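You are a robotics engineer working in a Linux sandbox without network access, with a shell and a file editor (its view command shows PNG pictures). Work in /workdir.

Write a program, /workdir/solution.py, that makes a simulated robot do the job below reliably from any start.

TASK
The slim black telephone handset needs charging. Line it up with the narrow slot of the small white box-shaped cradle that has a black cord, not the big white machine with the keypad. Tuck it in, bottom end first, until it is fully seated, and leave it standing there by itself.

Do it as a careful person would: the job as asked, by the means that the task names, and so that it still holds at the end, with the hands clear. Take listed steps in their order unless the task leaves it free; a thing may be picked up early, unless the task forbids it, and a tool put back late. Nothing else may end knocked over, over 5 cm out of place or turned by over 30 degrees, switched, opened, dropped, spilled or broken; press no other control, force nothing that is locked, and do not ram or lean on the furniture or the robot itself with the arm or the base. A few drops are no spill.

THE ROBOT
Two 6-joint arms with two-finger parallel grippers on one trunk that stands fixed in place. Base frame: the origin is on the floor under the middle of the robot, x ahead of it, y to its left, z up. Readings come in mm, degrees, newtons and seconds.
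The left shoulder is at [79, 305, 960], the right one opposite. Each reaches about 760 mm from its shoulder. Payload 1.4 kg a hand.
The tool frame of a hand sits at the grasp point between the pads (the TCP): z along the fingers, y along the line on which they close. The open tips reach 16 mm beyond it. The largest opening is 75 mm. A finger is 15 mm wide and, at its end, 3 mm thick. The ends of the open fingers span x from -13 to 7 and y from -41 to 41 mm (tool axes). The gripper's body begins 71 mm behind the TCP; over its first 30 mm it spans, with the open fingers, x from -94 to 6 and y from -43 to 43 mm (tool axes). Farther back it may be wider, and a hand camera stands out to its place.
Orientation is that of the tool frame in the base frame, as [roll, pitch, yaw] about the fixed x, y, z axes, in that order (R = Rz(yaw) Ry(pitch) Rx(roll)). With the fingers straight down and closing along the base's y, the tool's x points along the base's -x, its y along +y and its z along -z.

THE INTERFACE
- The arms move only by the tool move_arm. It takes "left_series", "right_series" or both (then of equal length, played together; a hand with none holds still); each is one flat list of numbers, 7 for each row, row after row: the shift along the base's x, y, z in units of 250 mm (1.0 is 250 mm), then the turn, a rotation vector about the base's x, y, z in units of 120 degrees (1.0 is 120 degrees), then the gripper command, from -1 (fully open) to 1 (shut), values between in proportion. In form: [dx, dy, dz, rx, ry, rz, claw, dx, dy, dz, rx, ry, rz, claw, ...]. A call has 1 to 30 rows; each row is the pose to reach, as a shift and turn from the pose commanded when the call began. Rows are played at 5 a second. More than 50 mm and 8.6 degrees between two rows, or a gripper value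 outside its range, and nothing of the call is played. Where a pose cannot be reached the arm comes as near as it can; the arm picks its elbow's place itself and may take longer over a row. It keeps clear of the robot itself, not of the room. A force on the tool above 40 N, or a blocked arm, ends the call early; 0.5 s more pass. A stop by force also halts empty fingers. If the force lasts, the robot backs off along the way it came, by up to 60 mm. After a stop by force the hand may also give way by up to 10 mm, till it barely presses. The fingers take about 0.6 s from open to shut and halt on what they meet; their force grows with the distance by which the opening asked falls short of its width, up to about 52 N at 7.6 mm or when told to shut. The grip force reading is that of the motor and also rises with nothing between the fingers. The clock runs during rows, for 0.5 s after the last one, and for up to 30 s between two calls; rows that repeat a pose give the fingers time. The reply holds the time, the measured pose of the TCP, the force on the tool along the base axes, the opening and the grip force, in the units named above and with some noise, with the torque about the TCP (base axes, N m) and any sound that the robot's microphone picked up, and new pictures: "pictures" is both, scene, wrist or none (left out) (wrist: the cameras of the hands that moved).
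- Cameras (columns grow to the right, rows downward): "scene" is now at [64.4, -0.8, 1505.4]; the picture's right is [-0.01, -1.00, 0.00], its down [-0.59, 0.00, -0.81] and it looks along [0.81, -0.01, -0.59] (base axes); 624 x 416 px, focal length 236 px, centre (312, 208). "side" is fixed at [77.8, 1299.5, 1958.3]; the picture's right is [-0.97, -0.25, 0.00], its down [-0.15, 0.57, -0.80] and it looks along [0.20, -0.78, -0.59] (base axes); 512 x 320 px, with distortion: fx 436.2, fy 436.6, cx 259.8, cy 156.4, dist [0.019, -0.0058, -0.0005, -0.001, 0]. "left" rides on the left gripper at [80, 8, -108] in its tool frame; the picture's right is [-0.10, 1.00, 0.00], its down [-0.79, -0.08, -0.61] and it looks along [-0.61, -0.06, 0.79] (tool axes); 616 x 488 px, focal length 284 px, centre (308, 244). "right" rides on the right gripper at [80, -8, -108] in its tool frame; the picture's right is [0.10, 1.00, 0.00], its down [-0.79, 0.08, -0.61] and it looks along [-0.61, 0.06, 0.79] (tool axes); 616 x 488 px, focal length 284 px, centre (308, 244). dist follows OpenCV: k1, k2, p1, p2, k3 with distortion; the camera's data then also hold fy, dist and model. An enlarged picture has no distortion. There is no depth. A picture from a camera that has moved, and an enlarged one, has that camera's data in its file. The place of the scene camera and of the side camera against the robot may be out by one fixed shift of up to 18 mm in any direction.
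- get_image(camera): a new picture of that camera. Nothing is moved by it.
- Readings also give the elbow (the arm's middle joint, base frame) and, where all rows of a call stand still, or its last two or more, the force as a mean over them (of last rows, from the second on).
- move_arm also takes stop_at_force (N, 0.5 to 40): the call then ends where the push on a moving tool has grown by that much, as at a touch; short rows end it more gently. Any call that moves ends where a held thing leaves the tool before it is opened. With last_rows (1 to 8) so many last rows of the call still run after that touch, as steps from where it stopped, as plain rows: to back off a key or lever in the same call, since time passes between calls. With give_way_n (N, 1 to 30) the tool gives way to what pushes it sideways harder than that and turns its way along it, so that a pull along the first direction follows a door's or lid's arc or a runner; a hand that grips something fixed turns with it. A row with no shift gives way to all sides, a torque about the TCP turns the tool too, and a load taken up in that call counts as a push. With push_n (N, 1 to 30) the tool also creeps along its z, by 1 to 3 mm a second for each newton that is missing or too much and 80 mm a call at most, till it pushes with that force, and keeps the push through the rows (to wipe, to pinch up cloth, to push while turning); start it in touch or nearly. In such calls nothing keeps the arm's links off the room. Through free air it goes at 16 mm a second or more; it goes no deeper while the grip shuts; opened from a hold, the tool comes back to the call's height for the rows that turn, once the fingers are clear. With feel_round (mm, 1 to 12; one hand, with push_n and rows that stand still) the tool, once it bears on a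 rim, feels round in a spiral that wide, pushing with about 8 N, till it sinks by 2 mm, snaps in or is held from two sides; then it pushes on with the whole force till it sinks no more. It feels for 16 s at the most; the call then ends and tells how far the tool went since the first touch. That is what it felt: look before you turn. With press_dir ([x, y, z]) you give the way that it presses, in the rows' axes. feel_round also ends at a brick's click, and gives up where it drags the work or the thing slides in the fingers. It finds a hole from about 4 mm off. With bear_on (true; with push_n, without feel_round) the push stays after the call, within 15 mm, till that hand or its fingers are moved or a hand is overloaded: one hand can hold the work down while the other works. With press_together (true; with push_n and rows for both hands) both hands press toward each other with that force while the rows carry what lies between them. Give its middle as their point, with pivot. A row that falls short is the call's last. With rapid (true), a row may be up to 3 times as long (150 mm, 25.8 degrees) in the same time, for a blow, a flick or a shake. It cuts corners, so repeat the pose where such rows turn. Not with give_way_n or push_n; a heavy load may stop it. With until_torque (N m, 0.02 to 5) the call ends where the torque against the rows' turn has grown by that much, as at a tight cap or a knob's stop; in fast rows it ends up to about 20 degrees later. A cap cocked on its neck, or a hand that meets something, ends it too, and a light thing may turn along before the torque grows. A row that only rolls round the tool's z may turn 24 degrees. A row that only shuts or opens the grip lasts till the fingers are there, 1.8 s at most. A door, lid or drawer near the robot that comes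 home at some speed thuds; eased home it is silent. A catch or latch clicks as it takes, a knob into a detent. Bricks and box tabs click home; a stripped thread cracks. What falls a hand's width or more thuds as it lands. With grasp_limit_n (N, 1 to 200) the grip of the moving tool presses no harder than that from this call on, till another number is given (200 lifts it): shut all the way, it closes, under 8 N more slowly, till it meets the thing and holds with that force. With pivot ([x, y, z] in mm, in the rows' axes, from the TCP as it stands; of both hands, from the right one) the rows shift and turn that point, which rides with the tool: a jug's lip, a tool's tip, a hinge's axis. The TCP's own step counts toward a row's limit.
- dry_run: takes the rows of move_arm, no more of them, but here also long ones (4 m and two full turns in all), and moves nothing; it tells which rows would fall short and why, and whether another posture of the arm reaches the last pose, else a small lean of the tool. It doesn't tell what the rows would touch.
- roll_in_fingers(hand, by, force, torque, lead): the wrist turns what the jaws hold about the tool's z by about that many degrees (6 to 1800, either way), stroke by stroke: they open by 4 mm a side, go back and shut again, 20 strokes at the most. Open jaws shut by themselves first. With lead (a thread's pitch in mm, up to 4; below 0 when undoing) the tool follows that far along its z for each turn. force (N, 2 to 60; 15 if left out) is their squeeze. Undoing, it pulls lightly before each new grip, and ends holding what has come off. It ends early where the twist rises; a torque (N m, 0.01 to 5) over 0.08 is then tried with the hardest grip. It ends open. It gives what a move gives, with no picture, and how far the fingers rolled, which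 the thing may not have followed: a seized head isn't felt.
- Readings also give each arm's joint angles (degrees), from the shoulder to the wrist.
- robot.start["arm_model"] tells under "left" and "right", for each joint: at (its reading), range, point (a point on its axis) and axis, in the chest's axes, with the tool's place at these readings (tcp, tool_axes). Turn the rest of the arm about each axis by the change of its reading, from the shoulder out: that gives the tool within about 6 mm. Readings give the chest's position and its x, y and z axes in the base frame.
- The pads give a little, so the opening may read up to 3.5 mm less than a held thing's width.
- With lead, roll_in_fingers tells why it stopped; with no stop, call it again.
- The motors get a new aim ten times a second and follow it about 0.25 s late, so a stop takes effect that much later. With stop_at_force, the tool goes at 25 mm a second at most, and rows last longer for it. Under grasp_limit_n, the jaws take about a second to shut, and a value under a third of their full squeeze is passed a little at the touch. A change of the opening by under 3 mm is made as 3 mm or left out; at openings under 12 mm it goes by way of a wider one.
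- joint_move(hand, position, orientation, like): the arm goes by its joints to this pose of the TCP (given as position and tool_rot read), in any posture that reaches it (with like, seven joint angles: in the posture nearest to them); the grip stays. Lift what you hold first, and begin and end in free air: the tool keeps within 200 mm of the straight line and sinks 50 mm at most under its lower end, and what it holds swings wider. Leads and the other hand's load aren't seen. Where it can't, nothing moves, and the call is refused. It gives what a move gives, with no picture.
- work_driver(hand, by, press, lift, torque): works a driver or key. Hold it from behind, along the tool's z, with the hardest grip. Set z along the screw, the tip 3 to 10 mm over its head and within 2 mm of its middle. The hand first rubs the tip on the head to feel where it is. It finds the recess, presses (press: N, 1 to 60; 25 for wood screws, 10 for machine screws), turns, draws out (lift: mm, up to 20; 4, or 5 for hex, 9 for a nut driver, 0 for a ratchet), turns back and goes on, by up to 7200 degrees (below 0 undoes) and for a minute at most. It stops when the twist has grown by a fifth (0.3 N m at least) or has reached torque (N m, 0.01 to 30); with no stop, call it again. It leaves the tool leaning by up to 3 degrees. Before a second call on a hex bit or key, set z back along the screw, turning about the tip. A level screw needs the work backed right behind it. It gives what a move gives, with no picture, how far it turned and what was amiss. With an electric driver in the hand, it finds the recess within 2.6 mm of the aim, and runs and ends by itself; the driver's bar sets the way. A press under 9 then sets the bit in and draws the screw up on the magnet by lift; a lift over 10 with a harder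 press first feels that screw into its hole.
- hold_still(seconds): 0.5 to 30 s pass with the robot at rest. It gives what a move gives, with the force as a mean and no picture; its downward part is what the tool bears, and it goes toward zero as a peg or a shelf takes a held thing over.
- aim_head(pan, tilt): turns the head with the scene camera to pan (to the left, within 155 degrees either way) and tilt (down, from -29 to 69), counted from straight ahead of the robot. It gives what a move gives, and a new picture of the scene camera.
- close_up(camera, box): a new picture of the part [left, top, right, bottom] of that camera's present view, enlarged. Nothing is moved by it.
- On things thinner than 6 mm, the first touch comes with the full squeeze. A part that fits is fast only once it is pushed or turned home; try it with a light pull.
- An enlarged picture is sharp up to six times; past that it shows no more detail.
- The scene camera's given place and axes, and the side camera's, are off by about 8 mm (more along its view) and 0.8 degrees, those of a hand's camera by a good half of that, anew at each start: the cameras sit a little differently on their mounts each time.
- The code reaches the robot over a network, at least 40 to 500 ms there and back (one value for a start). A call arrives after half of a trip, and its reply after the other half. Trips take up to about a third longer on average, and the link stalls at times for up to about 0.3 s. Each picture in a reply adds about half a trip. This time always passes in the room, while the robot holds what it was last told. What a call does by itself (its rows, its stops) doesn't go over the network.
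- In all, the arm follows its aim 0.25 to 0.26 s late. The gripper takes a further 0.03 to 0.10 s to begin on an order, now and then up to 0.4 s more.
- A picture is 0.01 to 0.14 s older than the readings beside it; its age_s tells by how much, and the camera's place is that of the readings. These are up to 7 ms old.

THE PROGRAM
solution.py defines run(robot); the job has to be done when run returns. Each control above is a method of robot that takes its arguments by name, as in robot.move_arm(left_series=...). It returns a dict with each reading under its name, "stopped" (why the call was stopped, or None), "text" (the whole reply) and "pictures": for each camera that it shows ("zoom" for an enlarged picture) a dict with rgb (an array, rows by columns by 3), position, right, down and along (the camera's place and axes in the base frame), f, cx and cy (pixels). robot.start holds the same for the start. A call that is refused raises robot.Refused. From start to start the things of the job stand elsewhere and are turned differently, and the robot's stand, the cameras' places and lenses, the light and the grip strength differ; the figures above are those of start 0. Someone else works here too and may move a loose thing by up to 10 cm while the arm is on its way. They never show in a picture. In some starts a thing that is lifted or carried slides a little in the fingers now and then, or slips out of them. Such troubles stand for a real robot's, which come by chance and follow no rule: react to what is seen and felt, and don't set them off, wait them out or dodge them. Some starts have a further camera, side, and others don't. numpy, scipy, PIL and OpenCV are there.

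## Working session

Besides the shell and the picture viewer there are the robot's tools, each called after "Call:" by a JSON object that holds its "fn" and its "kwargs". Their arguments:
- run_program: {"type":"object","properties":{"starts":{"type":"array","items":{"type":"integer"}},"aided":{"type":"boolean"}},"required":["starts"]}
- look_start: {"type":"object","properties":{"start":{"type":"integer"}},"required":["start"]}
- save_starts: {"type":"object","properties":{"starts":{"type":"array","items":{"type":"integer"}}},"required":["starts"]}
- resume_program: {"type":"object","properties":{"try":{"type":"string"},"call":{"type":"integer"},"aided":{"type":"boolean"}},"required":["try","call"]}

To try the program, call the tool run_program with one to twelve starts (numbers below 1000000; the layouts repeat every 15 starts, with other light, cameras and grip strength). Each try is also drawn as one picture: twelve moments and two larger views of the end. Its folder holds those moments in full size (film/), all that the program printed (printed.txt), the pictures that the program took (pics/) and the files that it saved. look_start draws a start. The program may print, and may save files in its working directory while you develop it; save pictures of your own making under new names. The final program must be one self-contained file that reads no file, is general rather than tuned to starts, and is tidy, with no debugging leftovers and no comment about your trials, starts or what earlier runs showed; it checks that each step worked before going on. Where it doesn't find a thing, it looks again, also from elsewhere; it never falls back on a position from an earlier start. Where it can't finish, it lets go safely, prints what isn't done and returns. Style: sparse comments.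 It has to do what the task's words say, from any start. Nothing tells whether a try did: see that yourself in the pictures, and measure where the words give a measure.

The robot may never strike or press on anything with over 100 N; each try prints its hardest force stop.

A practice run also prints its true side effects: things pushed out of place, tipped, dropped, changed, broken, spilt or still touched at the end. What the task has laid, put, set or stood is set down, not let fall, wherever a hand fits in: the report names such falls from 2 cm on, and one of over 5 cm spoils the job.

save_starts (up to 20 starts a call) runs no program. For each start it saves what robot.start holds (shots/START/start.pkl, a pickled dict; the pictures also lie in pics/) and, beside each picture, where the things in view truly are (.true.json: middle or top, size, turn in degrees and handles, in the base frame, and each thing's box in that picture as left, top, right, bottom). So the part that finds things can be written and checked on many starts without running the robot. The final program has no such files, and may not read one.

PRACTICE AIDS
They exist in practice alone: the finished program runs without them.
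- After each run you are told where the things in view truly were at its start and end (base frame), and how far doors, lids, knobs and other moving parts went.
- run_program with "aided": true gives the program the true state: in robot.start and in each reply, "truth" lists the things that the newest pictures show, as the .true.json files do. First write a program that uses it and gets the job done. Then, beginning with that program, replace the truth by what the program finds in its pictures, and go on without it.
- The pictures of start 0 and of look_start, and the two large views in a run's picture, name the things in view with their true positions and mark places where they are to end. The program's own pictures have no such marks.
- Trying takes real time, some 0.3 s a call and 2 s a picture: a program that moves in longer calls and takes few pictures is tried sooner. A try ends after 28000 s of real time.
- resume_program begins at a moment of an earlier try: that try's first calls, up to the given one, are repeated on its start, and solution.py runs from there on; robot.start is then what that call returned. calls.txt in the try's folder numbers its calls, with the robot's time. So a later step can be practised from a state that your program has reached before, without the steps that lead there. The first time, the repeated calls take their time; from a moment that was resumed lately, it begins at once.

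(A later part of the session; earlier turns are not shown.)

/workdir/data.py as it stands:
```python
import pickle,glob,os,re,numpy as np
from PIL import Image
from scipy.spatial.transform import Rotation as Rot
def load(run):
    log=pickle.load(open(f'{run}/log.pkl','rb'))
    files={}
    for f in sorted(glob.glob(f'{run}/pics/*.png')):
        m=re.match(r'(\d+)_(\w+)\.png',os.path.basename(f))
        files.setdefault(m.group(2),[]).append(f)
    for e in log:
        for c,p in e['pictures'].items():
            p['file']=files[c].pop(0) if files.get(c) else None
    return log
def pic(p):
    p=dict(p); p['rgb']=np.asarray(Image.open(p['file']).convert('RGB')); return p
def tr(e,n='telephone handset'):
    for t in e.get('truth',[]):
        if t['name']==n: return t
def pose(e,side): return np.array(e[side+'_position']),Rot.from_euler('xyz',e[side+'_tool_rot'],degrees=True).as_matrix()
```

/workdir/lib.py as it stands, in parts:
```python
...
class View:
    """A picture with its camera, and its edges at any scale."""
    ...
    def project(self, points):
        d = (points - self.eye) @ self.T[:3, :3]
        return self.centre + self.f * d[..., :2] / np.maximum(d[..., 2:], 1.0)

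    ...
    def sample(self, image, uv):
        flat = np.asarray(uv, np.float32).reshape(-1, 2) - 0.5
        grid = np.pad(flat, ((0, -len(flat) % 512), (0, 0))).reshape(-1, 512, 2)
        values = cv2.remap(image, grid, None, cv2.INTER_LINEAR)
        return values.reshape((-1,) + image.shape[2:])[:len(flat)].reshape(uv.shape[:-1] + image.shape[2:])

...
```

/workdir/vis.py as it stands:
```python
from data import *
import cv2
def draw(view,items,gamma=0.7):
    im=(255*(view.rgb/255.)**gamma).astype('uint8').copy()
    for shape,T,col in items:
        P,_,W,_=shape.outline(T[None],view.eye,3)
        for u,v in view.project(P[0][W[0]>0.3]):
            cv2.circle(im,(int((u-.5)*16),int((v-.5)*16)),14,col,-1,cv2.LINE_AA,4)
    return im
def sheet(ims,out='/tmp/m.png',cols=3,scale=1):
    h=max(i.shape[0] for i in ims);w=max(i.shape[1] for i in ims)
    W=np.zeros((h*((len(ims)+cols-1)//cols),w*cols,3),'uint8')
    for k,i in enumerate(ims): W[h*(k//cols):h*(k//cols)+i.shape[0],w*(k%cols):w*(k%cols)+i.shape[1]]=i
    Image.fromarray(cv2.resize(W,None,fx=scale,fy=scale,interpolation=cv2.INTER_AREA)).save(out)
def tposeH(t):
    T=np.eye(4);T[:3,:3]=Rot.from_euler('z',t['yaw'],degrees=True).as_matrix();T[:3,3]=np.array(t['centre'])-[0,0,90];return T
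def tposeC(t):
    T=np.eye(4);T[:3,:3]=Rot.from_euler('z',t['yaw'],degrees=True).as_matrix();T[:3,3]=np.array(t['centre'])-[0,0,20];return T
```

```bash
cd /workdir && cat src/c_vision.py
```

```text
def smooth(image, sigma):
    return cv2.GaussianBlur(image, (0, 0), sigma)


def black(rgb):
    return np.clip((75 - rgb.max(-1)) / 35, 0, 1)


def white(rgb):
    low, high = rgb.min(-1), rgb.max(-1)
    return np.clip((low - 35) / 25, 0, 1) * np.clip((low / (high + 1) - 0.35) / 0.15, 0, 1)


class View:
    """A picture with its camera, and its edges at any scale."""

    def __init__(self, picture):
        axes = np.array([picture[k] for k in ("right", "down", "along")], float).T
        self.T = pose(turn(rotvec(axes)), picture["position"])
        self.f, self.centre = picture["f"], np.array([picture["cx"], picture["cy"]])
        self.rgb = np.asarray(picture["rgb"], np.float32)
        self.size = np.array(self.rgb.shape[1::-1])
        self.fields = {}

    @property
    def eye(self):
        return self.T[:3, 3]

    def project(self, points):
        d = (points - self.eye) @ self.T[:3, :3]
        return self.centre + self.f * d[..., :2] / np.maximum(d[..., 2:], 1.0)

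    def scale(self, point):
        return self.f / max((point - self.eye) @ self.T[:3, 2], 50.0)

    def inside(self, uv):
        return ((uv > 2) & (uv < self.size - 2)).all(-1)

    def sample(self, image, uv):
        flat = np.asarray(uv, np.float32).reshape(-1, 2) - 0.5
        grid = np.pad(flat, ((0, -len(flat) % 512), (0, 0))).reshape(-1, 512, 2)
        values = cv2.remap(image, grid, None, cv2.INTER_LINEAR)
        return values.reshape((-1,) + image.shape[2:])[:len(flat)].reshape(uv.shape[:-1] + image.shape[2:])

    def edges(self, blur):
        """Signed brightness steps and the doubled direction of colour edges, faint and strong alike."""
        blur = 2 ** (round(3 * np.log2(max(blur, 0.8))) / 3)
        if blur not in self.fields:
            tone = np.log(smooth(self.rgb, 0.6) + 10)
            step = np.dstack(np.gradient(smooth(tone.mean(2), blur))[::-1]) * blur
            step /= smooth(np.linalg.norm(step, axis=2), 2 * blur)[..., None] + 0.02
            fine = max(0.4 * blur, 0.5)
            gy, gx = np.gradient(smooth(tone, fine) * fine, axis=(0, 1))
            line = np.dstack([(gx * gx - gy * gy).mean(2), (2 * gx * gy).mean(2)])
            power = (gx * gx + gy * gy).mean(2) + 0.012 ** 2
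            line /= np.sqrt(power * smooth(power, 3 * fine))[..., None]
            self.fields[blur] = np.dstack([step, smooth(line, 0.7 * blur)]).astype(np.float32)
        return self.fields[blur]

    def agreement(self, uv, normals, shade, blur):
        """How well the picture's edges at uv run across the normals."""
        nx, ny = np.moveaxis(unit(normals @ self.T[:3, :2]).astype(np.float32), -1, 0)
        gx, gy, c, s = np.moveaxis(self.sample(self.edges(blur), uv), -1, 0)
        step = -shade * (gx * nx + gy * ny) - np.abs(shade * (gx * ny - gy * nx))
        match = 0.35 * np.maximum(step, -0.2) + c * (nx * nx - ny * ny) + s * (2 * nx * ny)
        return np.where(shade > 0, np.minimum(match, step), match)

    def uncovered(self, blockers):
        mask = np.ones(self.rgb.shape[:2], np.float32)
        for shape, T, margin in blockers:
            for corners in apply(T, shape.corners(margin)):
                if ((corners - self.eye) @ self.T[:3, 2]).min() > 5:
                    cv2.fillConvexPoly(mask, cv2.convexHull(self.project(corners).astype(np.int32)), 0)
        return mask


class Shape:
    """Rounded boxes, each with centre, size, radius and shade (-1: darker than its surround)."""

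    def __init__(self, *boxes, colour=None):
        self.boxes = [(np.array(c, float), np.array(s) / 2 - r, r, shade) for c, s, r, shade in boxes]
        self.colour = colour
        corners = self.corners().reshape(-1, 3)
        self.middle = (corners.min(0) + corners.max(0)) / 2
        self.radius = np.linalg.norm(corners - self.middle, axis=1).max()
        self.coarse = np.ptp(corners, axis=0).min() / 10

    def corners(self, margin=0.0):
        signs = np.array(list(itertools.product((-1, 1), repeat=3)))
        return np.array([centre + signs * (half + radius + margin) for centre, half, radius, _ in self.boxes])

    def outline(self, T, eye, spacing):
        """Silhouette points for each of the poses T, with outward normals, lengths as seen and shades."""
        local_eye = ((eye - T[:, :3, 3])[:, None] @ T[:, :3, :3])[:, 0]
        parts = []
        for (centre, half, radius, shade), k, side in itertools.product(self.boxes, range(3), (1, -1)):
            if not half[k]:
                continue
            across, count = [(k + 1) % 3, (k + 2) % 3], int(np.ceil(2 * half[k] / spacing))
            corner = 0
            for _ in range(3):
                v = (local_eye - centre)[:, across] - corner
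                length = np.maximum(np.linalg.norm(v, axis=1, keepdims=True), radius + 1)
                n = unit(radius * v + side * np.sqrt(length ** 2 - radius ** 2) * v[:, ::-1] * [-1, 1])
                corner = np.sign(n) * half[across]
            part = np.zeros((len(T), count, 8), np.float32)
            part[..., across], part[..., np.add(across, 3)] = (corner + radius * n)[:, None], n[:, None]
            part[..., k] = ((np.arange(count) + 0.5) / count * 2 - 1) * half[k]
            part[..., :3] += centre
            sight = unit(local_eye - centre)
            weight = np.sqrt(50 * (1 - sight[:, k] ** 2) * (2 * half[k] + radius)) / count
            if not half.all():
                flat = np.argmin(half)
                weight *= np.clip(6 * sight[:, flat] * np.sign(centre[flat]) - 0.5, 0, 1)
            part[..., 6], part[..., 7] = weight[:, None], shade
            parts.append(part)
        parts = np.concatenate(parts, 1)
        normals = parts[..., 3:6] @ T[:, :3, :3].transpose(0, 2, 1)
        return apply(T, parts[..., :3]), normals, parts[..., 6], parts[..., 7]

    def hides(self, T, eye, points, margin):
        """Which of the points lie behind this thing."""
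        R = T[:3, :3]
        origin, rays = (eye - T[:3, 3]) @ R, (points - eye) @ R + 1e-9
        hidden = np.zeros(points.shape[:-1], bool)
        for centre, half, radius, _ in self.boxes:
            reach = half + radius + margin
            a, b = (centre - reach - origin) / rays, (centre + reach - origin) / rays
            near, far = np.minimum(a, b).max(-1), np.maximum(a, b).min(-1)
            hidden |= (near < far) & (near < 1) & (far > 0) & (reach.min() > 0)
        return hidden

    def seen(self, view, T, blockers, spacing):
        points = self.outline(T[None], view.eye, spacing)[0][0]
        visible = view.inside(view.project(points))
        for other, place, margin in [(self, T, -0.3 * self.boxes[0][2] - 0.5), *blockers]:
            visible &= ~other.hides(place, view.eye, points, margin)
        return visible

    def match(self, view, T, blur, spacing):
        """Agreement and weight of each outline point for the poses T; blur and spacing in mm."""
        points, normals, weight, shade = self.outline(T, view.eye, spacing)
        scale = view.scale(at(T[0], self.middle))
        return view.agreement(view.project(points), normals, shade, blur * scale), weight

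    def support(self, view, T, blockers=()):
        """The share of the outline that lies on edges of the picture; low if little of it is in sight."""
        match, weight = self.match(view, T[None], 0.8, 3)
        weight = weight[0] * self.seen(view, T, blockers, 3)
        found = np.clip(ndimage.uniform_filter1d(match[0], 3) / 0.5, 0, 1)
        return float(found @ weight / max(weight.sum(), 150))

    def tint(self, view, T, blockers=()):
        """The share of the thing that has the right colour."""
        points, normals, weight, _ = self.outline(T[None], view.eye, 3)
        weight = weight[0] * self.seen(view, T, blockers, 3)
        rgb = view.sample(view.rgb, view.project(points - 3 * normals)[0])
        return float(self.colour(rgb) @ weight / (weight.sum() + 1))

    def trust(self, view, T, blockers=()):
        return self.support(view, T, blockers) * min(self.tint(view, T, blockers) / 0.35, 1)

    def scan(self, view, stances, cells, blockers):
        """The best of the stances within each cell of the counter, as (score, pose)."""
        steps = np.arange(-CELL / 2, CELL / 2 + 1, 5)
        spots = np.array(list(itertools.product(steps, steps, [0])))
        layers = np.dstack([view.uncovered(blockers), self.colour(view.rgb)])
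        for cell in cells:
            T = shifted(stances, cell)
            middle = at(T[0], self.middle)
            if not view.inside(view.project(middle)):
                continue
            points, normals, weight, shade = self.outline(T, view.eye, 10)
            shift = (view.project(middle + spots) - view.project(middle))[:, None, None]
            match = view.agreement(view.project(points) + shift, normals, shade, self.coarse * view.scale(middle))
            free, colour = np.moveaxis(view.sample(layers, view.project(points - 5 * normals) + shift), -1, 0)
            weight = weight * free
            length = np.maximum(weight.sum(-1), 150)
            tint = np.minimum((colour * weight).sum(-1) / length / 0.65, 1)
            score = (np.minimum(match, 1) * weight).sum(-1) / np.sqrt(length) * tint ** 2
            i, k = np.unravel_index(np.argmax(score), score.shape)
            yield score[i, k], shifted(T[k], spots[i])

    def fit(self, views, starts, spread, blurs, blockers=(), pivot=None, first=1000):
        """The pose near one of the starts whose outline lies best on the edges of all views.

        spread: about how far it may shift along and across the line of sight (mm), lean and turn (degrees).
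        """
        rng, results = np.random.default_rng(0), []
        depth, shift, lean, yaw = spread
        for start in starts:
            centre = at(start, self.middle if pivot is None else pivot)
            sight = np.r_[unit(centre - views[0].eye), 0, 0, 0]
            scale = np.diag([shift] * 3 + [lean, lean, yaw]) + (depth - shift) * np.outer(sight, sight)
            best, cloud = np.zeros(6), rng.normal(size=(first, 6))
            for blur in blurs:
                spacing = float(np.clip(4 * blur, 3.5, 8))
                masks = [self.seen(v, nudged(start, best @ scale, centre), blockers, spacing) for v in views]
                for _ in range(5):
                    cloud = np.clip(np.r_[best[None], cloud], -3, 3)
                    T = nudged(start, cloud @ scale, centre)
                    score = -2.0 * (cloud ** 2).sum(1)
                    for view, mask in zip(views, masks):
                        match, weight = self.match(view, T, blur, spacing)
                        usual = np.percentile((match * weight) @ mask / (weight @ mask + 1), 95)
                        score += ((match - 0.8 * usual) * weight) @ mask
                    elite = cloud[np.argsort(-score)[:24]]
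                    best = elite[0]
                    cloud = best + rng.normal(size=(180, 24)) @ (elite - best) * 0.235
            results.append(nudged(start, elite[:8].mean(0) @ scale, centre))
        return max(results, key=lambda T: sum(self.support(view, T, blockers) + 0.3 * self.tint(view, T, blockers)
                                              for view in views))


HANDSET = Shape(((0, 0, 80), (48.5, 26.5, 157), 6.5, -1), ((15, 4.5, 170), (7, 7, 20), 2.5, -1),
                ((0, -13.2, 118), (37.5, 0, 36.5), 0, 1), colour=black)
CRADLE = Shape(((0, 0, 5.5), (80, 68, 11), 4, 0),
               *[((s * 34.5, 0, 25.5), (11, 68, 29), 4, 0) for s in (1, -1)],
               *[((0, s * 26.5, 25.5), (58, 15, 29), 4, 0) for s in (1, -1)], colour=white)
CRADLE_HULL = Shape(((0, 0, 20), (80, 68, 40), 4, 0), ((0, 0, 39), (60, 40, 0), 0, 0), colour=white)
PALM = Shape(((-44, 0, -86), (100, 86, 30), 0, 0), ((-44, 0, -140), (64, 64, 80), 0, 0))
HAND = Shape(((-8, 0, -4), (34, 50, 40), 0, 0), ((-30, 0, -46), (78, 60, 50), 0, 0), ((-44, 0, -86), (100, 90, 36), 0, 0),
             ((-44, 0, -140), (70, 70, 80), 0, 0), ((45, 0, -112), (100, 34, 30), 0, 0))
STANDING, CRADLE_TURNS = yawed(np.arange(0, 360, 20)), yawed(np.arange(0, 180, 15))
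END_OVER_END = pose(turn((0, 180, 0)), (0, 0, 160))
SPINE = np.outer((10, 45, 80, 115, 150), UP)


def underside(handset):
    return apply(handset, HANDSET.corners()[0])[:, 2].min()


def fallen(side, lean):
    """The handset tipped over one of its four sides, with its middle over the origin."""
    T = pose(turn((lean, 0, 0)), np.zeros(3)) @ yawed(side)
    return shifted(T, -np.r_[at(T, 80 * UP)[:2], underside(T)])
```

```bash
cd /workdir && cat devlog.py && cat rep.py && ls runs | tail -30 && ls runs/016_start208 && cat runs/016_start208/calls.txt | head -70
```

```text
import pickle as _pk, traceback as _tb, time as _tm
_LOG=[]; _NOTES=[]
def note(*a):
    _NOTES.append((len(_LOG)-1,)+tuple(x.copy() if isinstance(x,np.ndarray) else x for x in a))
class _Spy:
    def __init__(s,robot):
        s._r=robot; s.Refused=robot.Refused; s.start=robot.start; s._note('start',{},robot.start)
    def _note(s,name,kw,r):
        e={k:v for k,v in r.items() if k!='pictures'}
        e['call']=name; e['kw']=kw
        e['pictures']={c:{k:v for k,v in p.items() if k!='rgb'} for c,p in r.get('pictures',{}).items()}
        _LOG.append(e)
    def __getattr__(s,name):
        f=getattr(s._r,name)
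        def g(**kw):
            r=f(**kw); s._note(name,kw,r); return r
        return g
_run=run
def run(robot):
    del _LOG[:],_NOTES[:]
    spy=_Spy(robot)
    try: _run(spy)
    finally:
        _pk.dump(_LOG,open('log.pkl','wb')); _pk.dump(_NOTES,open('notes.pkl','wb'))
import sys
from vis import *
from lib import *
import lib
from data import pose as dpose
np.set_printoptions(suppress=True,precision=1,linewidth=200)
def fmt(x):
    if isinstance(x,np.ndarray) and x.shape==(4,4):
        R=x[:3,:3]; y=heading(R[:,0]); w=rotvec(R@yawed(-y)[:3,:3])
        return '<%.1f %.1f %.1f y%.0f t%.1f,%.1f>'%(*x[:3,3],y,w[0],w[1])
    if isinstance(x,(float,np.floating)): return '%.2f'%x
    if isinstance(x,(list,tuple)): return '['+' '.join(fmt(v) for v in x)+']'
    return str(x)
def truth(L,i):
    h=c=None
    for e in L[i::-1]:
        h=h or tr(e); c=c or tr(e,'phone cradle')
        if h and c: return h,c
    return h,c
def report(run,moves=False,a=0,b=9999,skip=()):
    skip=('relief',) if moves else ('move','relief','cradle_view')
    L=load(run); N=pickle.load(open(run+'/notes.pkl','rb'))
    for i,e in enumerate(L):
        if not a<=i<=b: continue
        if moves and e['call']=='move_arm':
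            k=[k for k in e['kw'] if 'series' in k][0]; side=k.split('_')[0]; r=np.reshape(e['kw'][k],(-1,7))
            print(f"  {i} t{e['clock']:.0f} {side[0]} d{r[-1,:3]*250} w{r[-1,3:6]*120} n{len(r)} -> {np.array(e[side+'_position'])} g{e[side+'_grip_width']} {e['stopped'] or ''}")
        for n in N:
            if n[0]==i and n[1] not in skip:
                h,c=truth(L,i); s=''
                if h and n[1] in('survey','refit','hold'): s=f" TRUE H{h['centre']} y{h['yaw']}"+(f" C{c['centre']} y{c['yaw']}" if n[1]=='survey' else '')
                if h and n[1]=='measure':
                    rel=at(inv(tposeC(c)),np.array(h['centre'])); s=f" TRUE t{h['tilt']} y{h['yaw']-c['yaw']} err{at(n[2],[0,0,90])-rel}"
                print(i,' '.join(fmt(x) for x in n[1:]),s)
    print('end clock',[e['clock'] for e in L if 'clock' in e][-1])
def pics(run,idx,cols=4,scale=.75):
    L=load(run); ims=[]
    for i in idx:
        for p in L[i]['pictures'].values():
            im=(255*(pic(p)['rgb']/255.)**.7).astype('uint8').copy(); cv2.putText(im,str(i),(5,25),0,.9,(255,255,0),2); ims.append(im)
    sheet(ims,cols=cols,scale=scale)
def overlay(run,idx,cols=4,scale=1,crop=None):
    L=load(run); N=pickle.load(open(run+'/notes.pkl','rb')); ims=[]
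    for i in idx:
        p=list(L[i]['pictures'].values())[0]; v=View(pic(p)); items=[]
        for n in N:
            if n[0]==i:
                if n[1] in('refit','hold'): items.append((HANDSET,n[2]))
                if n[1]=='locate': items.append((HANDSET if n[3] else CRADLE,n[4]))
                if n[1]=='cradle_view': items.append((CRADLE,n[3]))
        im=(255*(v.rgb/255.)**.65).astype('uint8').copy()
        for S,T in items:
            P,_,W,_=S.outline(T[None],v.eye,3)
            for u,w in v.project(P[0][S.seen(v,T,(),3)&(W[0]>.3)]): cv2.circle(im,(int((u-.5)*16),int((w-.5)*16)),14,(0,255,0),-1,cv2.LINE_AA,4)
        if crop: im=im[crop[1]:crop[3],crop[0]:crop[2]].copy()
        cv2.putText(im,str(i),(5,25),0,.9,(255,255,0),2); ims.append(im)
    sheet(ims,cols=cols,scale=scale)
if __name__=='__main__':
    A=sys.argv; report(A[1],len(A)>2 and A[2]=='m',*map(int,A[3:5]))
014_start45
014_start56
014_start62
014_start65
014_start67
014_start71
015_start100
015_start101
015_start102
015_start103
015_start104
015_start105
015_start106
015_start107
015_start108
015_start109
015_start110
015_start111
016_start200
016_start201
016_start202
016_start203
016_start204
016_start205
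016_start206
016_start207
016_start208
016_start209
016_start210
016_start211
calls.txt
film
film.png
log.pkl
notes.pkl
pics
printed.txt
solution.py
1 2.8 s move_arm
2 4.0 s move_arm
3 5.7 s move_arm
4 8.5 s move_arm
5 9.9 s move_arm
6 11.0 s aim_head
7 11.1 s close_up
8 11.2 s close_up
9 15.0 s close_up
10 18.6 s close_up
11 20.2 s aim_head
12 20.3 s close_up
13 21.9 s aim_head
14 21.9 s close_up
15 26.0 s move_arm
16 27.8 s move_arm
17 27.8 s get_image
18 31.3 s move_arm
19 31.3 s get_image
20 34.1 s move_arm
21 34.1 s get_image
22 36.6 s move_arm
23 36.6 s get_image
24 39.8 s move_arm
25 42.0 s move_arm
26 43.0 s move_arm
27 43.0 s get_image
28 46.2 s move_arm
29 48.3 s move_arm
30 50.5 s move_arm
31 52.1 s move_arm
32 55.8 s move_arm
33 57.4 s aim_head
34 57.4 s close_up
35 57.5 s close_up
36 61.4 s close_up
37 62.0 s close_up
38 62.7 s close_up
39 65.8 s close_up
40 69.4 s close_up
41 70.2 s close_up
42 70.8 s close_up
43 73.3 s move_arm
44 74.7 s move_arm
45 74.8 s get_image
46 74.8 s close_up
47 74.9 s close_up
48 78.6 s close_up
49 79.3 s close_up
50 80.0 s close_up
51 83.3 s close_up
52 84.0 s close_up
53 84.9 s close_up
54 87.6 s move_arm
55 89.6 s move_arm
56 91.0 s move_arm
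57 91.0 s get_image
58 91.1 s close_up
59 91.2 s close_up
60 96.6 s close_up
61 97.5 s close_up
62 98.5 s close_up
63 102.7 s close_up
64 103.8 s close_up
65 104.7 s close_up
66 107.3 s move_arm
67 108.4 s aim_head
68 108.4 s close_up
69 108.5 s close_up
70 113.9 s close_up
```

```bash
cd /workdir && cat t21.py; cat t35.py; cat trk.py
```

```text
from rep import *
import os
for run in sorted([r for r in glob.glob('runs/0*_start*') if r[5:8]>='007']):
    if not os.path.exists(run+'/log.pkl'): continue
    L=load(run); out=[]; ref=None
    for i,e in enumerate(L):
        if e['call']!='move_arm' or 'truth' not in e: continue
        k=[k for k in e['kw'] if 'series' in k][0]; side=k.split('_')[0]; r=np.reshape(e['kw'][k],(-1,7)); h=tr(e)
        if r[-1,6]<0.9 or not h: continue
        p=np.array(e[side+'_position']); d=p[2]-h['centre'][2]
        if not r[:,:6].any(): ref=d; last=0; z0=p[2]; out.append(f'| {i} grasp'); continue
        if ref is None: continue
        if e[side+'_grip_width']<10: out.append(f'{i}:OUT(up{p[2]-z0:.0f})'); ref=None; continue
        if abs(d-ref-last)>7: last=d-ref; out.append(f'{i}:{last:.0f}(up{p[2]-z0:.0f})')
    print(run[5:],' '.join(out))
from rep import *
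import os
for run in sorted([r for r in glob.glob('runs/0*_start*') if r[5:8]>='007']):
    if not os.path.exists(run+'/log.pkl'): continue
    L=load(run)
    for i,e in enumerate(L):
        if e['call']=='move_arm' and 'left the tool' in str(e['stopped']):
            side='left' if 'left hand' in e['stopped'] else 'right'; p,R=dpose(e,side); f=unit(np.cross(R[:,1],UP))
            s=f"{run[5:]} {i} {side[0]} dip{np.degrees(-np.arcsin(R[2,2])):.0f} w{L[i-1][side+'_grip_width']} F{L[i-1][side+'_grasp_force']} {e['stopped'][8:17]}"
            if 'truth' in e:
                a=truth(L,i-1)[0]; b=tr(e) or tr(L[i+1])
                if b: d=np.subtract(b['centre'],a['centre']); s+=f" fwd{d@f:.0f} side{d@R[:,1]:.0f} yaw{b['yaw']-a['yaw']:.0f} tilt {a['tilt']}->{b['tilt']}"
            print(s)
from rep import *
def trk(run):
    L=load(run); last=None
    for i,e in enumerate(L):
        h,c=tr(e),tr(e,'phone cradle')
        if h or c:
            cur=(h and (list(h['centre']),h['yaw'],h.get('tilt')),c and (list(c['centre']),c['yaw'],c.get('tilt')))
            if cur!=last: print(i,e['call'],cur)
            last=cur
if __name__=='__main__': trk(sys.argv[1])
```

```bash
cd /workdir && python3 t21.py | cut -c1-200; python3 rep.py runs/016_start208 m 14 32
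```

```text
007_start20 
007_start23 | 24 grasp
007_start30 
008_start31 | 17 grasp
008_start33 | 33 grasp 61:8(up26)
008_start35 | 22 grasp 23:43(up78) 24:71(up83) 25:-41(up29) 26:-34(up67) 36:0(up111) 52:51(up113) 53:58(up70)
008_start38 | 17 grasp
010_start35 | 19 grasp
010_start41 | 19 grasp 54:8(up25)
010_start42 | 16 grasp
010_start45 | 18 grasp 19:32(up66) 20:OUT(up97)
010_start47 | 15 grasp
010_start52 | 42 grasp 43:9(up55) | 101 grasp 102:OUT(up71)
011_start45 | 17 grasp 18:OUT(up82) | 37 grasp
011_start49 | 17 grasp
011_start51 | 21 grasp 70:8(up89) 72:-15(up22) 73:5(up7) | 98 grasp 99:OUT(up69) | 116 grasp 117:10(up69) 118:2(up58) 146:10(up41)
011_start52 | 23 grasp 46:12(up55)
011_start54 | 19 grasp
011_start55 | 20 grasp
011_start56 | 16 grasp 17:OUT(up70) | 38 grasp 39:40(up72) 89:OUT(up86)
011_start57 | 17 grasp
012_start45 | 21 grasp 76:7(up47) | 108 grasp
012_start51 | 19 grasp
012_start54 | 19 grasp
012_start56 | 18 grasp 19:OUT(up80)
012_start58 | 20 grasp
012_start63 | 18 grasp
013_start2 
013_start45 
013_start52 
013_start56 
014_start45 | 24 grasp
014_start56 | 24 grasp 25:OUT(up77) | 47 grasp 48:OUT(up76) | 72 grasp 169:10(up77) 187:18(up61) | 227 grasp 237:7(up69)
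014_start62 | 23 grasp
014_start65 | 30 grasp 34:10(up86)
014_start67 | 41 grasp | 78 grasp 79:OUT(up82)
014_start71 | 25 grasp 26:OUT(up80)
015_start100 | 24 grasp
015_start101 | 25 grasp | 60 grasp
015_start102 | 29 grasp
015_start103 | 23 grasp 24:30(up70)
015_start104 
015_start105 | 24 grasp
015_start106 | 26 grasp | 62 grasp
015_start107 | 23 grasp 24:OUT(up60) | 47 grasp
015_start108 | 25 grasp | 70 grasp
015_start109 | 33 grasp
015_start110 | 27 grasp
015_start111 | 26 grasp
016_start200 
016_start201 
016_start202 
016_start203 
016_start204 
016_start205 
016_start206 
016_start207 
016_start208 
016_start209 
016_start210 
016_start211 
14 survey <583.9 53.1 914.0 y-139 t0.0,0.0> <550.4 -182.9 915.0 y-1 t0.0,0.0> 
14 plan 1 0 <550.4 -182.9 927.0 y179 t0.0,0.0> [109.4  -0.   35.5] [ 0.7  0.6 -0.3] 25.00 
  15 t26 r d[177.  373.9  -2.7] w[  7.9 -22.6  41.1] n14 -> [ 510.2   -9.5 1191. ] g75.1 
15 move right [ 0.7  2.7 -1.7] 0.51 [29.6 15.2 66.8 26.4 78.8 -3.5] [1.6 4.4 3.  5.  3.1 2.6] 
  16 t28 r d[ -2.2  -6.9 -60. ] w[ 0.1 -0.4 -0.4] n6 -> [ 511.9  -11.2 1130. ] g75.1 
16 move right [2.4 1.  2. ] 0.85 [29.5 11.4 86.1 10.6 78.9 -3.9] [1.8 5.1 4.3 5.  3.1 2.6] 
17 refit <564.5 72.0 904.2 y-132 t-1.2,5.7> 0.96 0.99 
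  18 t31 r d[ 28.9  57.  -65. ] w[ 0.2  0.7 -0.4] n8 -> [ 536.4   40.8 1066.2] g75.1 
18 move right [-2.3 -1.  -1.9] 0.69 [33.8 22.4 86.2 -0.4 83.1 -2.4] [1.6 5.7 5.9 5.  2.7 2.7] 
19 refit <575.6 77.7 907.0 y-143 t2.0,3.1> 0.99 0.99 
  20 t34 r d[ 36.5  27.1 -33.8] w[0.3 0.1 0.6] n5 -> [ 572.7   68.2 1034.1] g75.1 
20 move right [-1.2  1.5  1.8] 0.20 [33.9 33.8 76.4 -2.  82.7 -2.3] [1.6 5.7 5.9 5.  2.3 2.7] 
21 refit <574.3 75.7 907.4 y45 t2.5,2.7> 0.99 0.99 
  22 t37 r d[  9.9  -1.5 -12. ] w[-0.1 -0.2 -1. ] n2 -> [ 581.5   69.9 1022.8] g75.1 
22 move right [ 1.8 -0.7  0.6] 0.57 [33.7 36.  75.9 -4.  82.9 -2.3] [1.5 5.7 5.9 5.  2.1 2.7] 
23 refit <576.1 72.2 907.8 y42 t1.7,3.6> 1.00 0.98 
  24 t40 r d[0. 0. 0.] w[0. 0. 0.] n5 -> [ 582.3   70.1 1023.5] g27.5 
  25 t42 r d[-1.7 -1.  81.5] w[-0.6  0.8 -0. ] n8 -> [ 580.8   67.5 1092.7] g27.3 
25 move right [ -1.5  -2.6 -16. ] 0.37 [33.5 37.3 55.9 17.1 82.9 -2.1] [1.5 5.7 5.9 3.9 2.1 2.7] 
  26 t43 r d[-1.7  4.4 31.4] w[ 2.5 -3.7  0.4] n2 -> [ 582.1   71.3 1107.8] g27.3 
26 move right [-0.2  1.2 -0.9] 0.80 [33.8 37.2 54.4 16.3 83.1 -2. ] [1.2 6.1 5.9 4.5 2.1 2.7] 
27 hold <578.4 72.7 946.0 y-142 t0.3,1.0> 0.98 0.95 46.82 
  28 t46 r d[ 1.7  1.2 31. ] w[-1.2  1.8 -0. ] n7 -> [ 584.1   72.4 1166.4] g0.0 stopped in row 5 (right hand): the held thing left the tool; the commanded pose is now the measured one
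28 move right [ 2.   1.1 11. ] 0.31 [33.7 42.3 34.3 28.1 83.1 -1.9] [1.2 7.7 5.9 6.1 2.1 2.7] 
28 setback the handset slipped out of the fingers 
  29 t48 r d[0. 0. 0.] w[0. 0. 0.] n5 -> [ 584.2   72.4 1163.7] g75.1 
  30 t50 r d[-42.5 -37.6  64.9] w[ 0.5 -1.6  0.3] n8 -> [ 544.5   40.  1221.2] g75.1 
30 move right [-2.3  0.   8. ] 0.50 [33.  31.9 38.6 33.6 82.2 -2.5] [1.3 7.3 5.9 6.1 2.1 2.1] 
  31 t52 r d[-25.7 -20.9  56.5] w[ 2.  -1.8 -0.3] n5 -> [ 515.5   16.2 1285.6] g75.1 
31 move right [-7.7 -5.2 -3.9] 9.38 [32.4 34.4 18.4 48.1 81.6 -2.1] [1.3 7.3 6.7 6.1 2.1 1.9] 
  32 t56 r d[-169.7 -399.   -88.7] w[-10.3  28.8 -40. ] n16 -> [ 347.5 -384.3 1199.2] g75.1 
32 move right [ 7.5 -4.3 -0.8] 0.46 [-24.  -11.5  72.4  71.8  71.9 -16. ] [1.3 5.7 5.9 6.1 2.1 1.8] 
end clock 454.4
```

View /workdir/runs/016_start208/film.png

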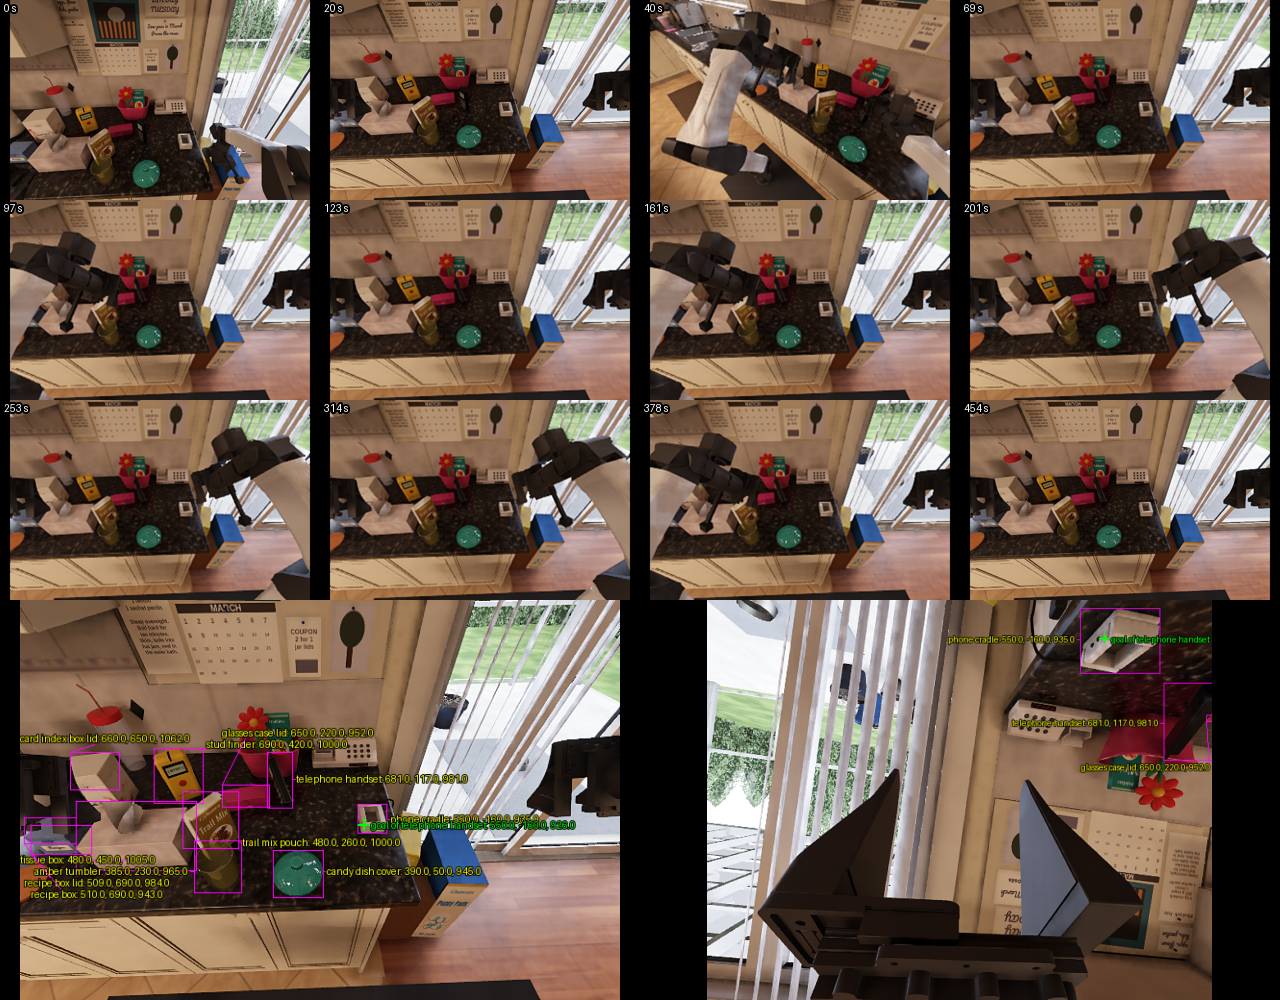

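```bash
cd /workdir && python3 rep.py runs/016_start206 m 13 70 | grep -v "^[0-9]* move" | cut -c1-170
```

```text
14 survey <595.9 135.9 913.9 y134 t0.0,0.0> <550.2 -128.2 915.0 y-1 t0.0,0.0> 
14 plan 1 1 <555.0 55.0 915.0 y75 t0.0,0.0> [132.5  -0.   13.9] [ 0.7  0.7 -0.1] 16.72 
  15 t33 r d[190.3 452.3  19.2] w[ 12.5 -33.4  42.6] n17 -> [ 526.2   70.2 1216.6] g75.0 
  16 t35 r d[ -3.4  -8.  -66.7] w[-0.1 -0.1  0. ] n6 -> [ 525.1   67.8 1145.3] g75.0 
17 refit <600.7 152.7 907.6 y137 t0.0,-1.1> 0.98 0.99 
  18 t38 r d[ 39.6  54.1 -60.3] w[-0.3  0.  -0.2] n7 -> [ 561.3  116.5 1090.5] g75.0 
19 refit <595.1 150.3 909.4 y135 t-1.8,0.4> 0.99 1.00 
  20 t42 r d[ 25.9  30.4 -40.6] w[ 0.1  1.  -0.2] n5 -> [ 587.5  147.7 1051.2] g75.0 
21 refit <595.5 150.9 911.6 y139 t-1.7,0.5> 0.99 0.99 
  22 t44 r d[10.3  5.7 -6.4] w[ 0.5 -0.3  0.4] n2 -> [ 596.9  154.5 1046.7] g75.0 
23 refit <597.3 149.7 912.4 y140 t-1.7,0.4> 0.98 1.00 
  24 t48 r d[0. 0. 0.] w[0. 0. 0.] n5 -> [ 597.7  155.  1047.4] g50.4 
  25 t50 r d[-0.1  0.  85.1] w[ 0. -0. -0.] n9 -> [ 597.9  154.1 1114.4] g50.4 
  26 t51 r d[-2.2  3.2 18.1] w[ 1.5 -1.8  0.3] n2 -> [ 598.   156.7 1129.5] g50.4 
27 hold <598.4 155.0 991.9 y134 t-0.9,-2.2> 0.85 0.99 4.29 
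27 convey 0 [80.9 87.8 95.5 99.4 94.1 90.4 87.9 86.3 85.5] 
  28 t58 r d[ -43.2 -103.     3.2] w[ -0.3  -0.6 -59.8] n23 -> [ 554.2   55.  1142.5] g50.4 
  29 t59 r d[  2.5  -0.9 -10.4] w[ 2.5  1.8 -0.4] n2 -> [ 554.8   54.5 1132.8] g50.4 
  30 t61 r d[ -1.9  -2.3 -42.6] w[ 0.1 -0.7  0.6] n7 -> [ 554.5   54.9 1077.8] g50.4 
  31 t62 r d[ 0.6  0.5 -6. ] w[ 1.2 -0.3  0.2] n2 -> [ 553.9   55.2 1071.4] g50.4 
  32 t63 r d[  2.4   0.1 -19.9] w[-1.2  0.8 -0.8] n2 -> [ 554.7   54.7 1067.9] g50.4 
  33 t64 r d[ 0.3  0.3 -6. ] w[-0.5  0.4  0. ] n2 -> [ 554.6   54.7 1062.3] g50.3 
  34 t65 r d[ 0.4  0.3 -6. ] w[-0.2  0.2  0. ] n2 -> [ 555.4   55.4 1056.2] g50.3 
  35 t66 r d[-0.4 -0.4 -6. ] w[-0.   0.1  0. ] n2 -> [ 555.3   54.9 1050.5] g50.3 
  36 t67 r d[-0.3  0.1 -6. ] w[-0.   0.1  0. ] n2 -> [ 554.8   54.8 1047.4] g50.3 
  37 t68 r d[ 0.1 -0.3 -6. ] w[-0.8  0.1  0.2] n2 -> [ 555.7   55.4 1047. ] g50.3 
  38 t68 r d[-0.4  1.2 -6.3] w[-0.2  0.4  0.8] n2 -> [ 556.2   55.4 1047.1] g50.3 
  39 t70 r d[0. 0. 0.] w[0. 0. 0.] n5 -> [ 555.6   55.1 1043.4] g75.0 
  40 t72 r d[-51.8  10.1  68.8] w[ 1.9 -1.3 -0.4] n8 -> [ 508.8   65.7 1091.1] g75.0 
  41 t74 r d[-24.5  11.6  54.1] w[-1.3  0.8  0. ] n4 -> [ 481.    73.7 1159.8] g75.0 
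  42 t76 r d[-3.7 -4.9 68.9] w[ 1.2 -2.2  1.5] n5 -> [ 477.6   69.1 1228.6] g75.0 
  43 t80 r d[-134.9 -452.1  -35.2] w[ 3.4 38.1 14.1] n17 -> [ 342.  -379.7 1190.7] g75.0 
47 locate scene True <569.4 45.6 899.4 y91 t0.4,0.2> 0.86 0.98 
48 locate scene True <741.8 61.5 909.4 y80 t2.0,-0.1> 0.60 0.61 
49 locate scene False <550.8 -128.4 919.4 y-1 t0.2,-0.7> 0.92 0.97 
53 survey <553.2 44.0 913.7 y91 t0.0,0.0> <550.8 -128.4 915.0 y-1 t0.0,0.0> 
53 plan 1 0 <550.8 -128.4 927.0 y-1 t0.0,0.0> [132.5   0.   13.9] [-0.   1.  -0.1] 7.99 
  54 t98 r d[206.6 328.7  25.8] w[ 29.2 -32.5  85.7] n20 -> [ 546.8  -54.3 1225.6] g75.0 
  55 t99 r d[  7.3  -1.4 -88.9] w[-4.4  4.8  1.2] n7 -> [ 557.1  -54.7 1124.1] g75.0 
56 refit <517.9 78.4 904.9 y-87 t2.3,5.9> 0.99 0.99 
  57 t104 r d[-27.   77.8 -22.8] w[ 1.7 -6.2  0. ] n13 -> [ 531.9   23.1 1099.8] g75.0 
  58 t105 r d[  2.4   1.3 -23.5] w[-0.9  3.  -0.2] n2 -> [ 530.5   23.6 1093.1] g75.0 
  59 t106 r d[ 1.5  0.  -6.2] w[-0.3  1.  -0.2] n2 -> [ 532.4   24.  1080.1] g75.0 
60 refit <541.6 26.7 908.9 y95 t-8.9,-0.3> 0.88 0.97 
  61 t109 r d[  8.6  12.8 -28.9] w[ 0.3 -0.6  0.1] n3 -> [ 541.    36.7 1056.3] g75.0 
  62 t110 r d[-0.   0.1 -5.1] w[-0.1  0.2 -0.1] n2 -> [ 541.6   36.8 1051.6] g75.0 
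63 refit <541.4 56.6 915.6 y87 t-1.3,0.6> 1.00 0.99 
  64 t112 r d[ 3.5 23.7  7.1] w[ 0.7 -1.6  0.2] n2 -> [ 542.6   60.4 1049.8] g75.0 
65 refit <543.7 55.6 915.8 y87 t-1.4,0.1> 1.00 0.98 
  66 t116 r d[0. 0. 0.] w[0. 0. 0.] n5 -> [ 543.7   60.8 1052.2] g27.6 
  67 t119 r d[-1.4 -0.5 82.9] w[-0.4  1.  -0. ] n8 -> [ 544.1   59.6 1125.5] g27.6 
  68 t120 r d[-5.1  0.1 16.9] w[ 1.7 -3.1  1. ] n2 -> [ 545.4   61.6 1126.1] g27.6 
69 hold <541.7 57.3 986.4 y89 t-0.3,0.4> 0.97 0.97 6.47 
69 convey 0 [85.4 77.5 74.  73.  53.9 38.2 29.  26.  23.1] 
  70 t128 r d[   9.8 -189.6    8.3] w[ -1.3   0.2 -91.7] n30 -> [ 547.6 -128.3 1138. ] g27.6 
70 stations [110.  25. 490.  32.] [155.  21. 560.   0.] 19.23 14.86 45.00 
end clock 180.8
```

View /workdir/runs/016_start206/film.png

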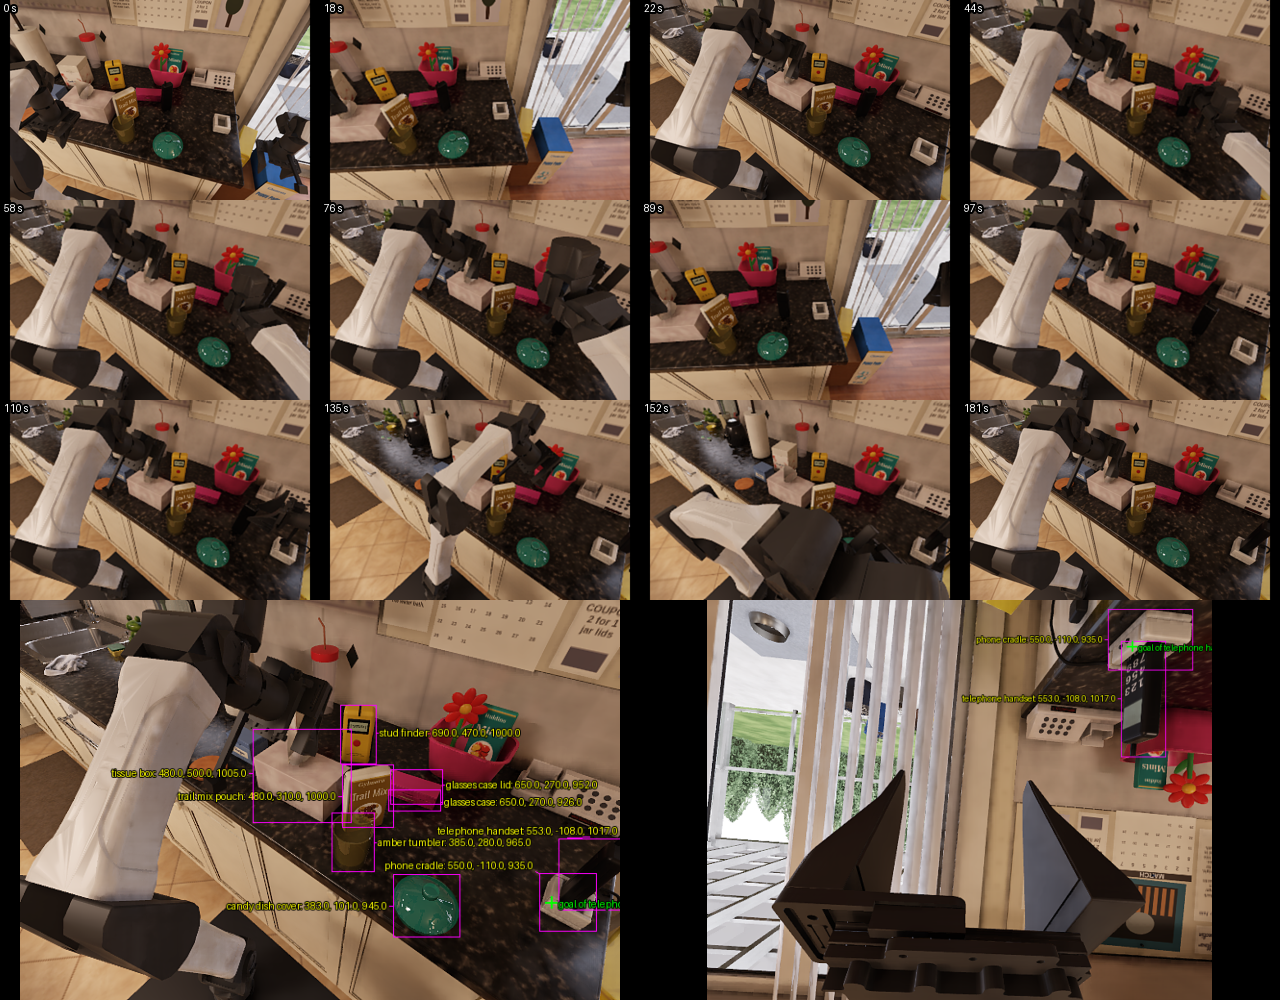

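```bash
cd /workdir && cat t24.py; cat t30.py; cat > t36.py <<'E'
from rep import *
run='runs/016_start206'; L=load(run)
ims=[]
for i in (12,51):
    v=View(pic(list(L[i]['pictures'].values())[0]))
    vv,uu=np.mgrid[-130:130:.6,-130:130:.6]
    g=np.dstack([400-vv,80-uu,0*uu+945])
    im=(255*(v.sample(v.rgb,v.project(g))/255)**.6).astype('uint8').copy(); cv2.drawMarker(im,(217,217),(255,0,0),0,400); ims.append(im)
sheet(ims,cols=2,scale=1)
E
python3 t36.py
```

```text
from rep import *
import time
def top(P,S,truth=(),marks=()):
    im=np.zeros((330,520,3),'uint8'); Q=P[np.argsort(P[:,2])]; Q=Q[Q[:,2]>COUNTER-15]
    i=((900-Q[:,0])/2).astype(int); j=((600-Q[:,1])/2).astype(int); ok=(i>=0)&(i<330)&(j>=0)&(j<520)
    im[i[ok],j[ok]]=cv2.applyColorMap(np.clip((Q[ok,2]-COUNTER)*1.1+25,0,255).astype('uint8')[:,None],cv2.COLORMAP_TURBO)[:,0,::-1]
    f=lambda p:(int((600-p[1])/2),int((900-p[0])/2))
    for t in truth:
        if t.get('centre',[0,0,0])[2]>915: cv2.circle(im,f(t['centre']),3,(255,255,255),-1)
    for p in S.spots(): cv2.circle(im,f(p),2,(0,0,0),-1)
    for p in marks: cv2.circle(im,f(p),max(1,int(p[3]/2)),(255,0,255),1)
    return im
if __name__=='__main__':
    ims=[]; lib.note=lambda *a: print(' '.join(fmt(x) for x in a))
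    for r in ('013_start56','013_start52','013_start45','013_start2'):
        L=load('runs/'+r); a,b=[View(pic(L[i]['pictures']['zoom'])) for i in (2,6)]
        class R: start=L[0]
        job=Job(R); job.handset=tposeH(tr(L[0])); job.cradle=tposeC(tr(L[0],'phone cradle'))
        t=time.time(); P=relief(a,b,905,[(HANDSET,shifted(job.handset,-10*UP),18)]); job.space=Space(P); t1=time.time(); job.plan(); print(t1-t,time.time()-t1)
        ims.append(top(P,job.space,L[0]['truth'],job.hand.skeleton(job.grasp_pose()[None])[0]))
    sheet(ims,cols=2,scale=1.3)
from t24 import *
def rerelief(r):
    L=load('runs/'+r); N=pickle.load(open('runs/'+r+'/notes.pkl','rb'))
    n=[n for n in N if n[1]=='survey'][0]; i=n[0]; lv=[m for m in N if m[1]=='locate' and not m[3] and m[0]<i][-1][4][2,3]
    a,b=[View(pic(L[k]['pictures']['zoom'])) for k in (i-2,i)]
    return L,n,relief(a,b,lv,[(HANDSET,shifted(n[2],(lv-COUNTER)*UP),15)])
if __name__=='__main__':
    ims=[]
    for r in sys.argv[1:]:
        L,n,P=rerelief(r); im=top(P,Space(P),L[0]['truth']); cv2.putText(im,r,(5,20),0,.6,(255,255,255),2); ims.append(im)
    sheet(ims,cols=3,scale=.95)
```

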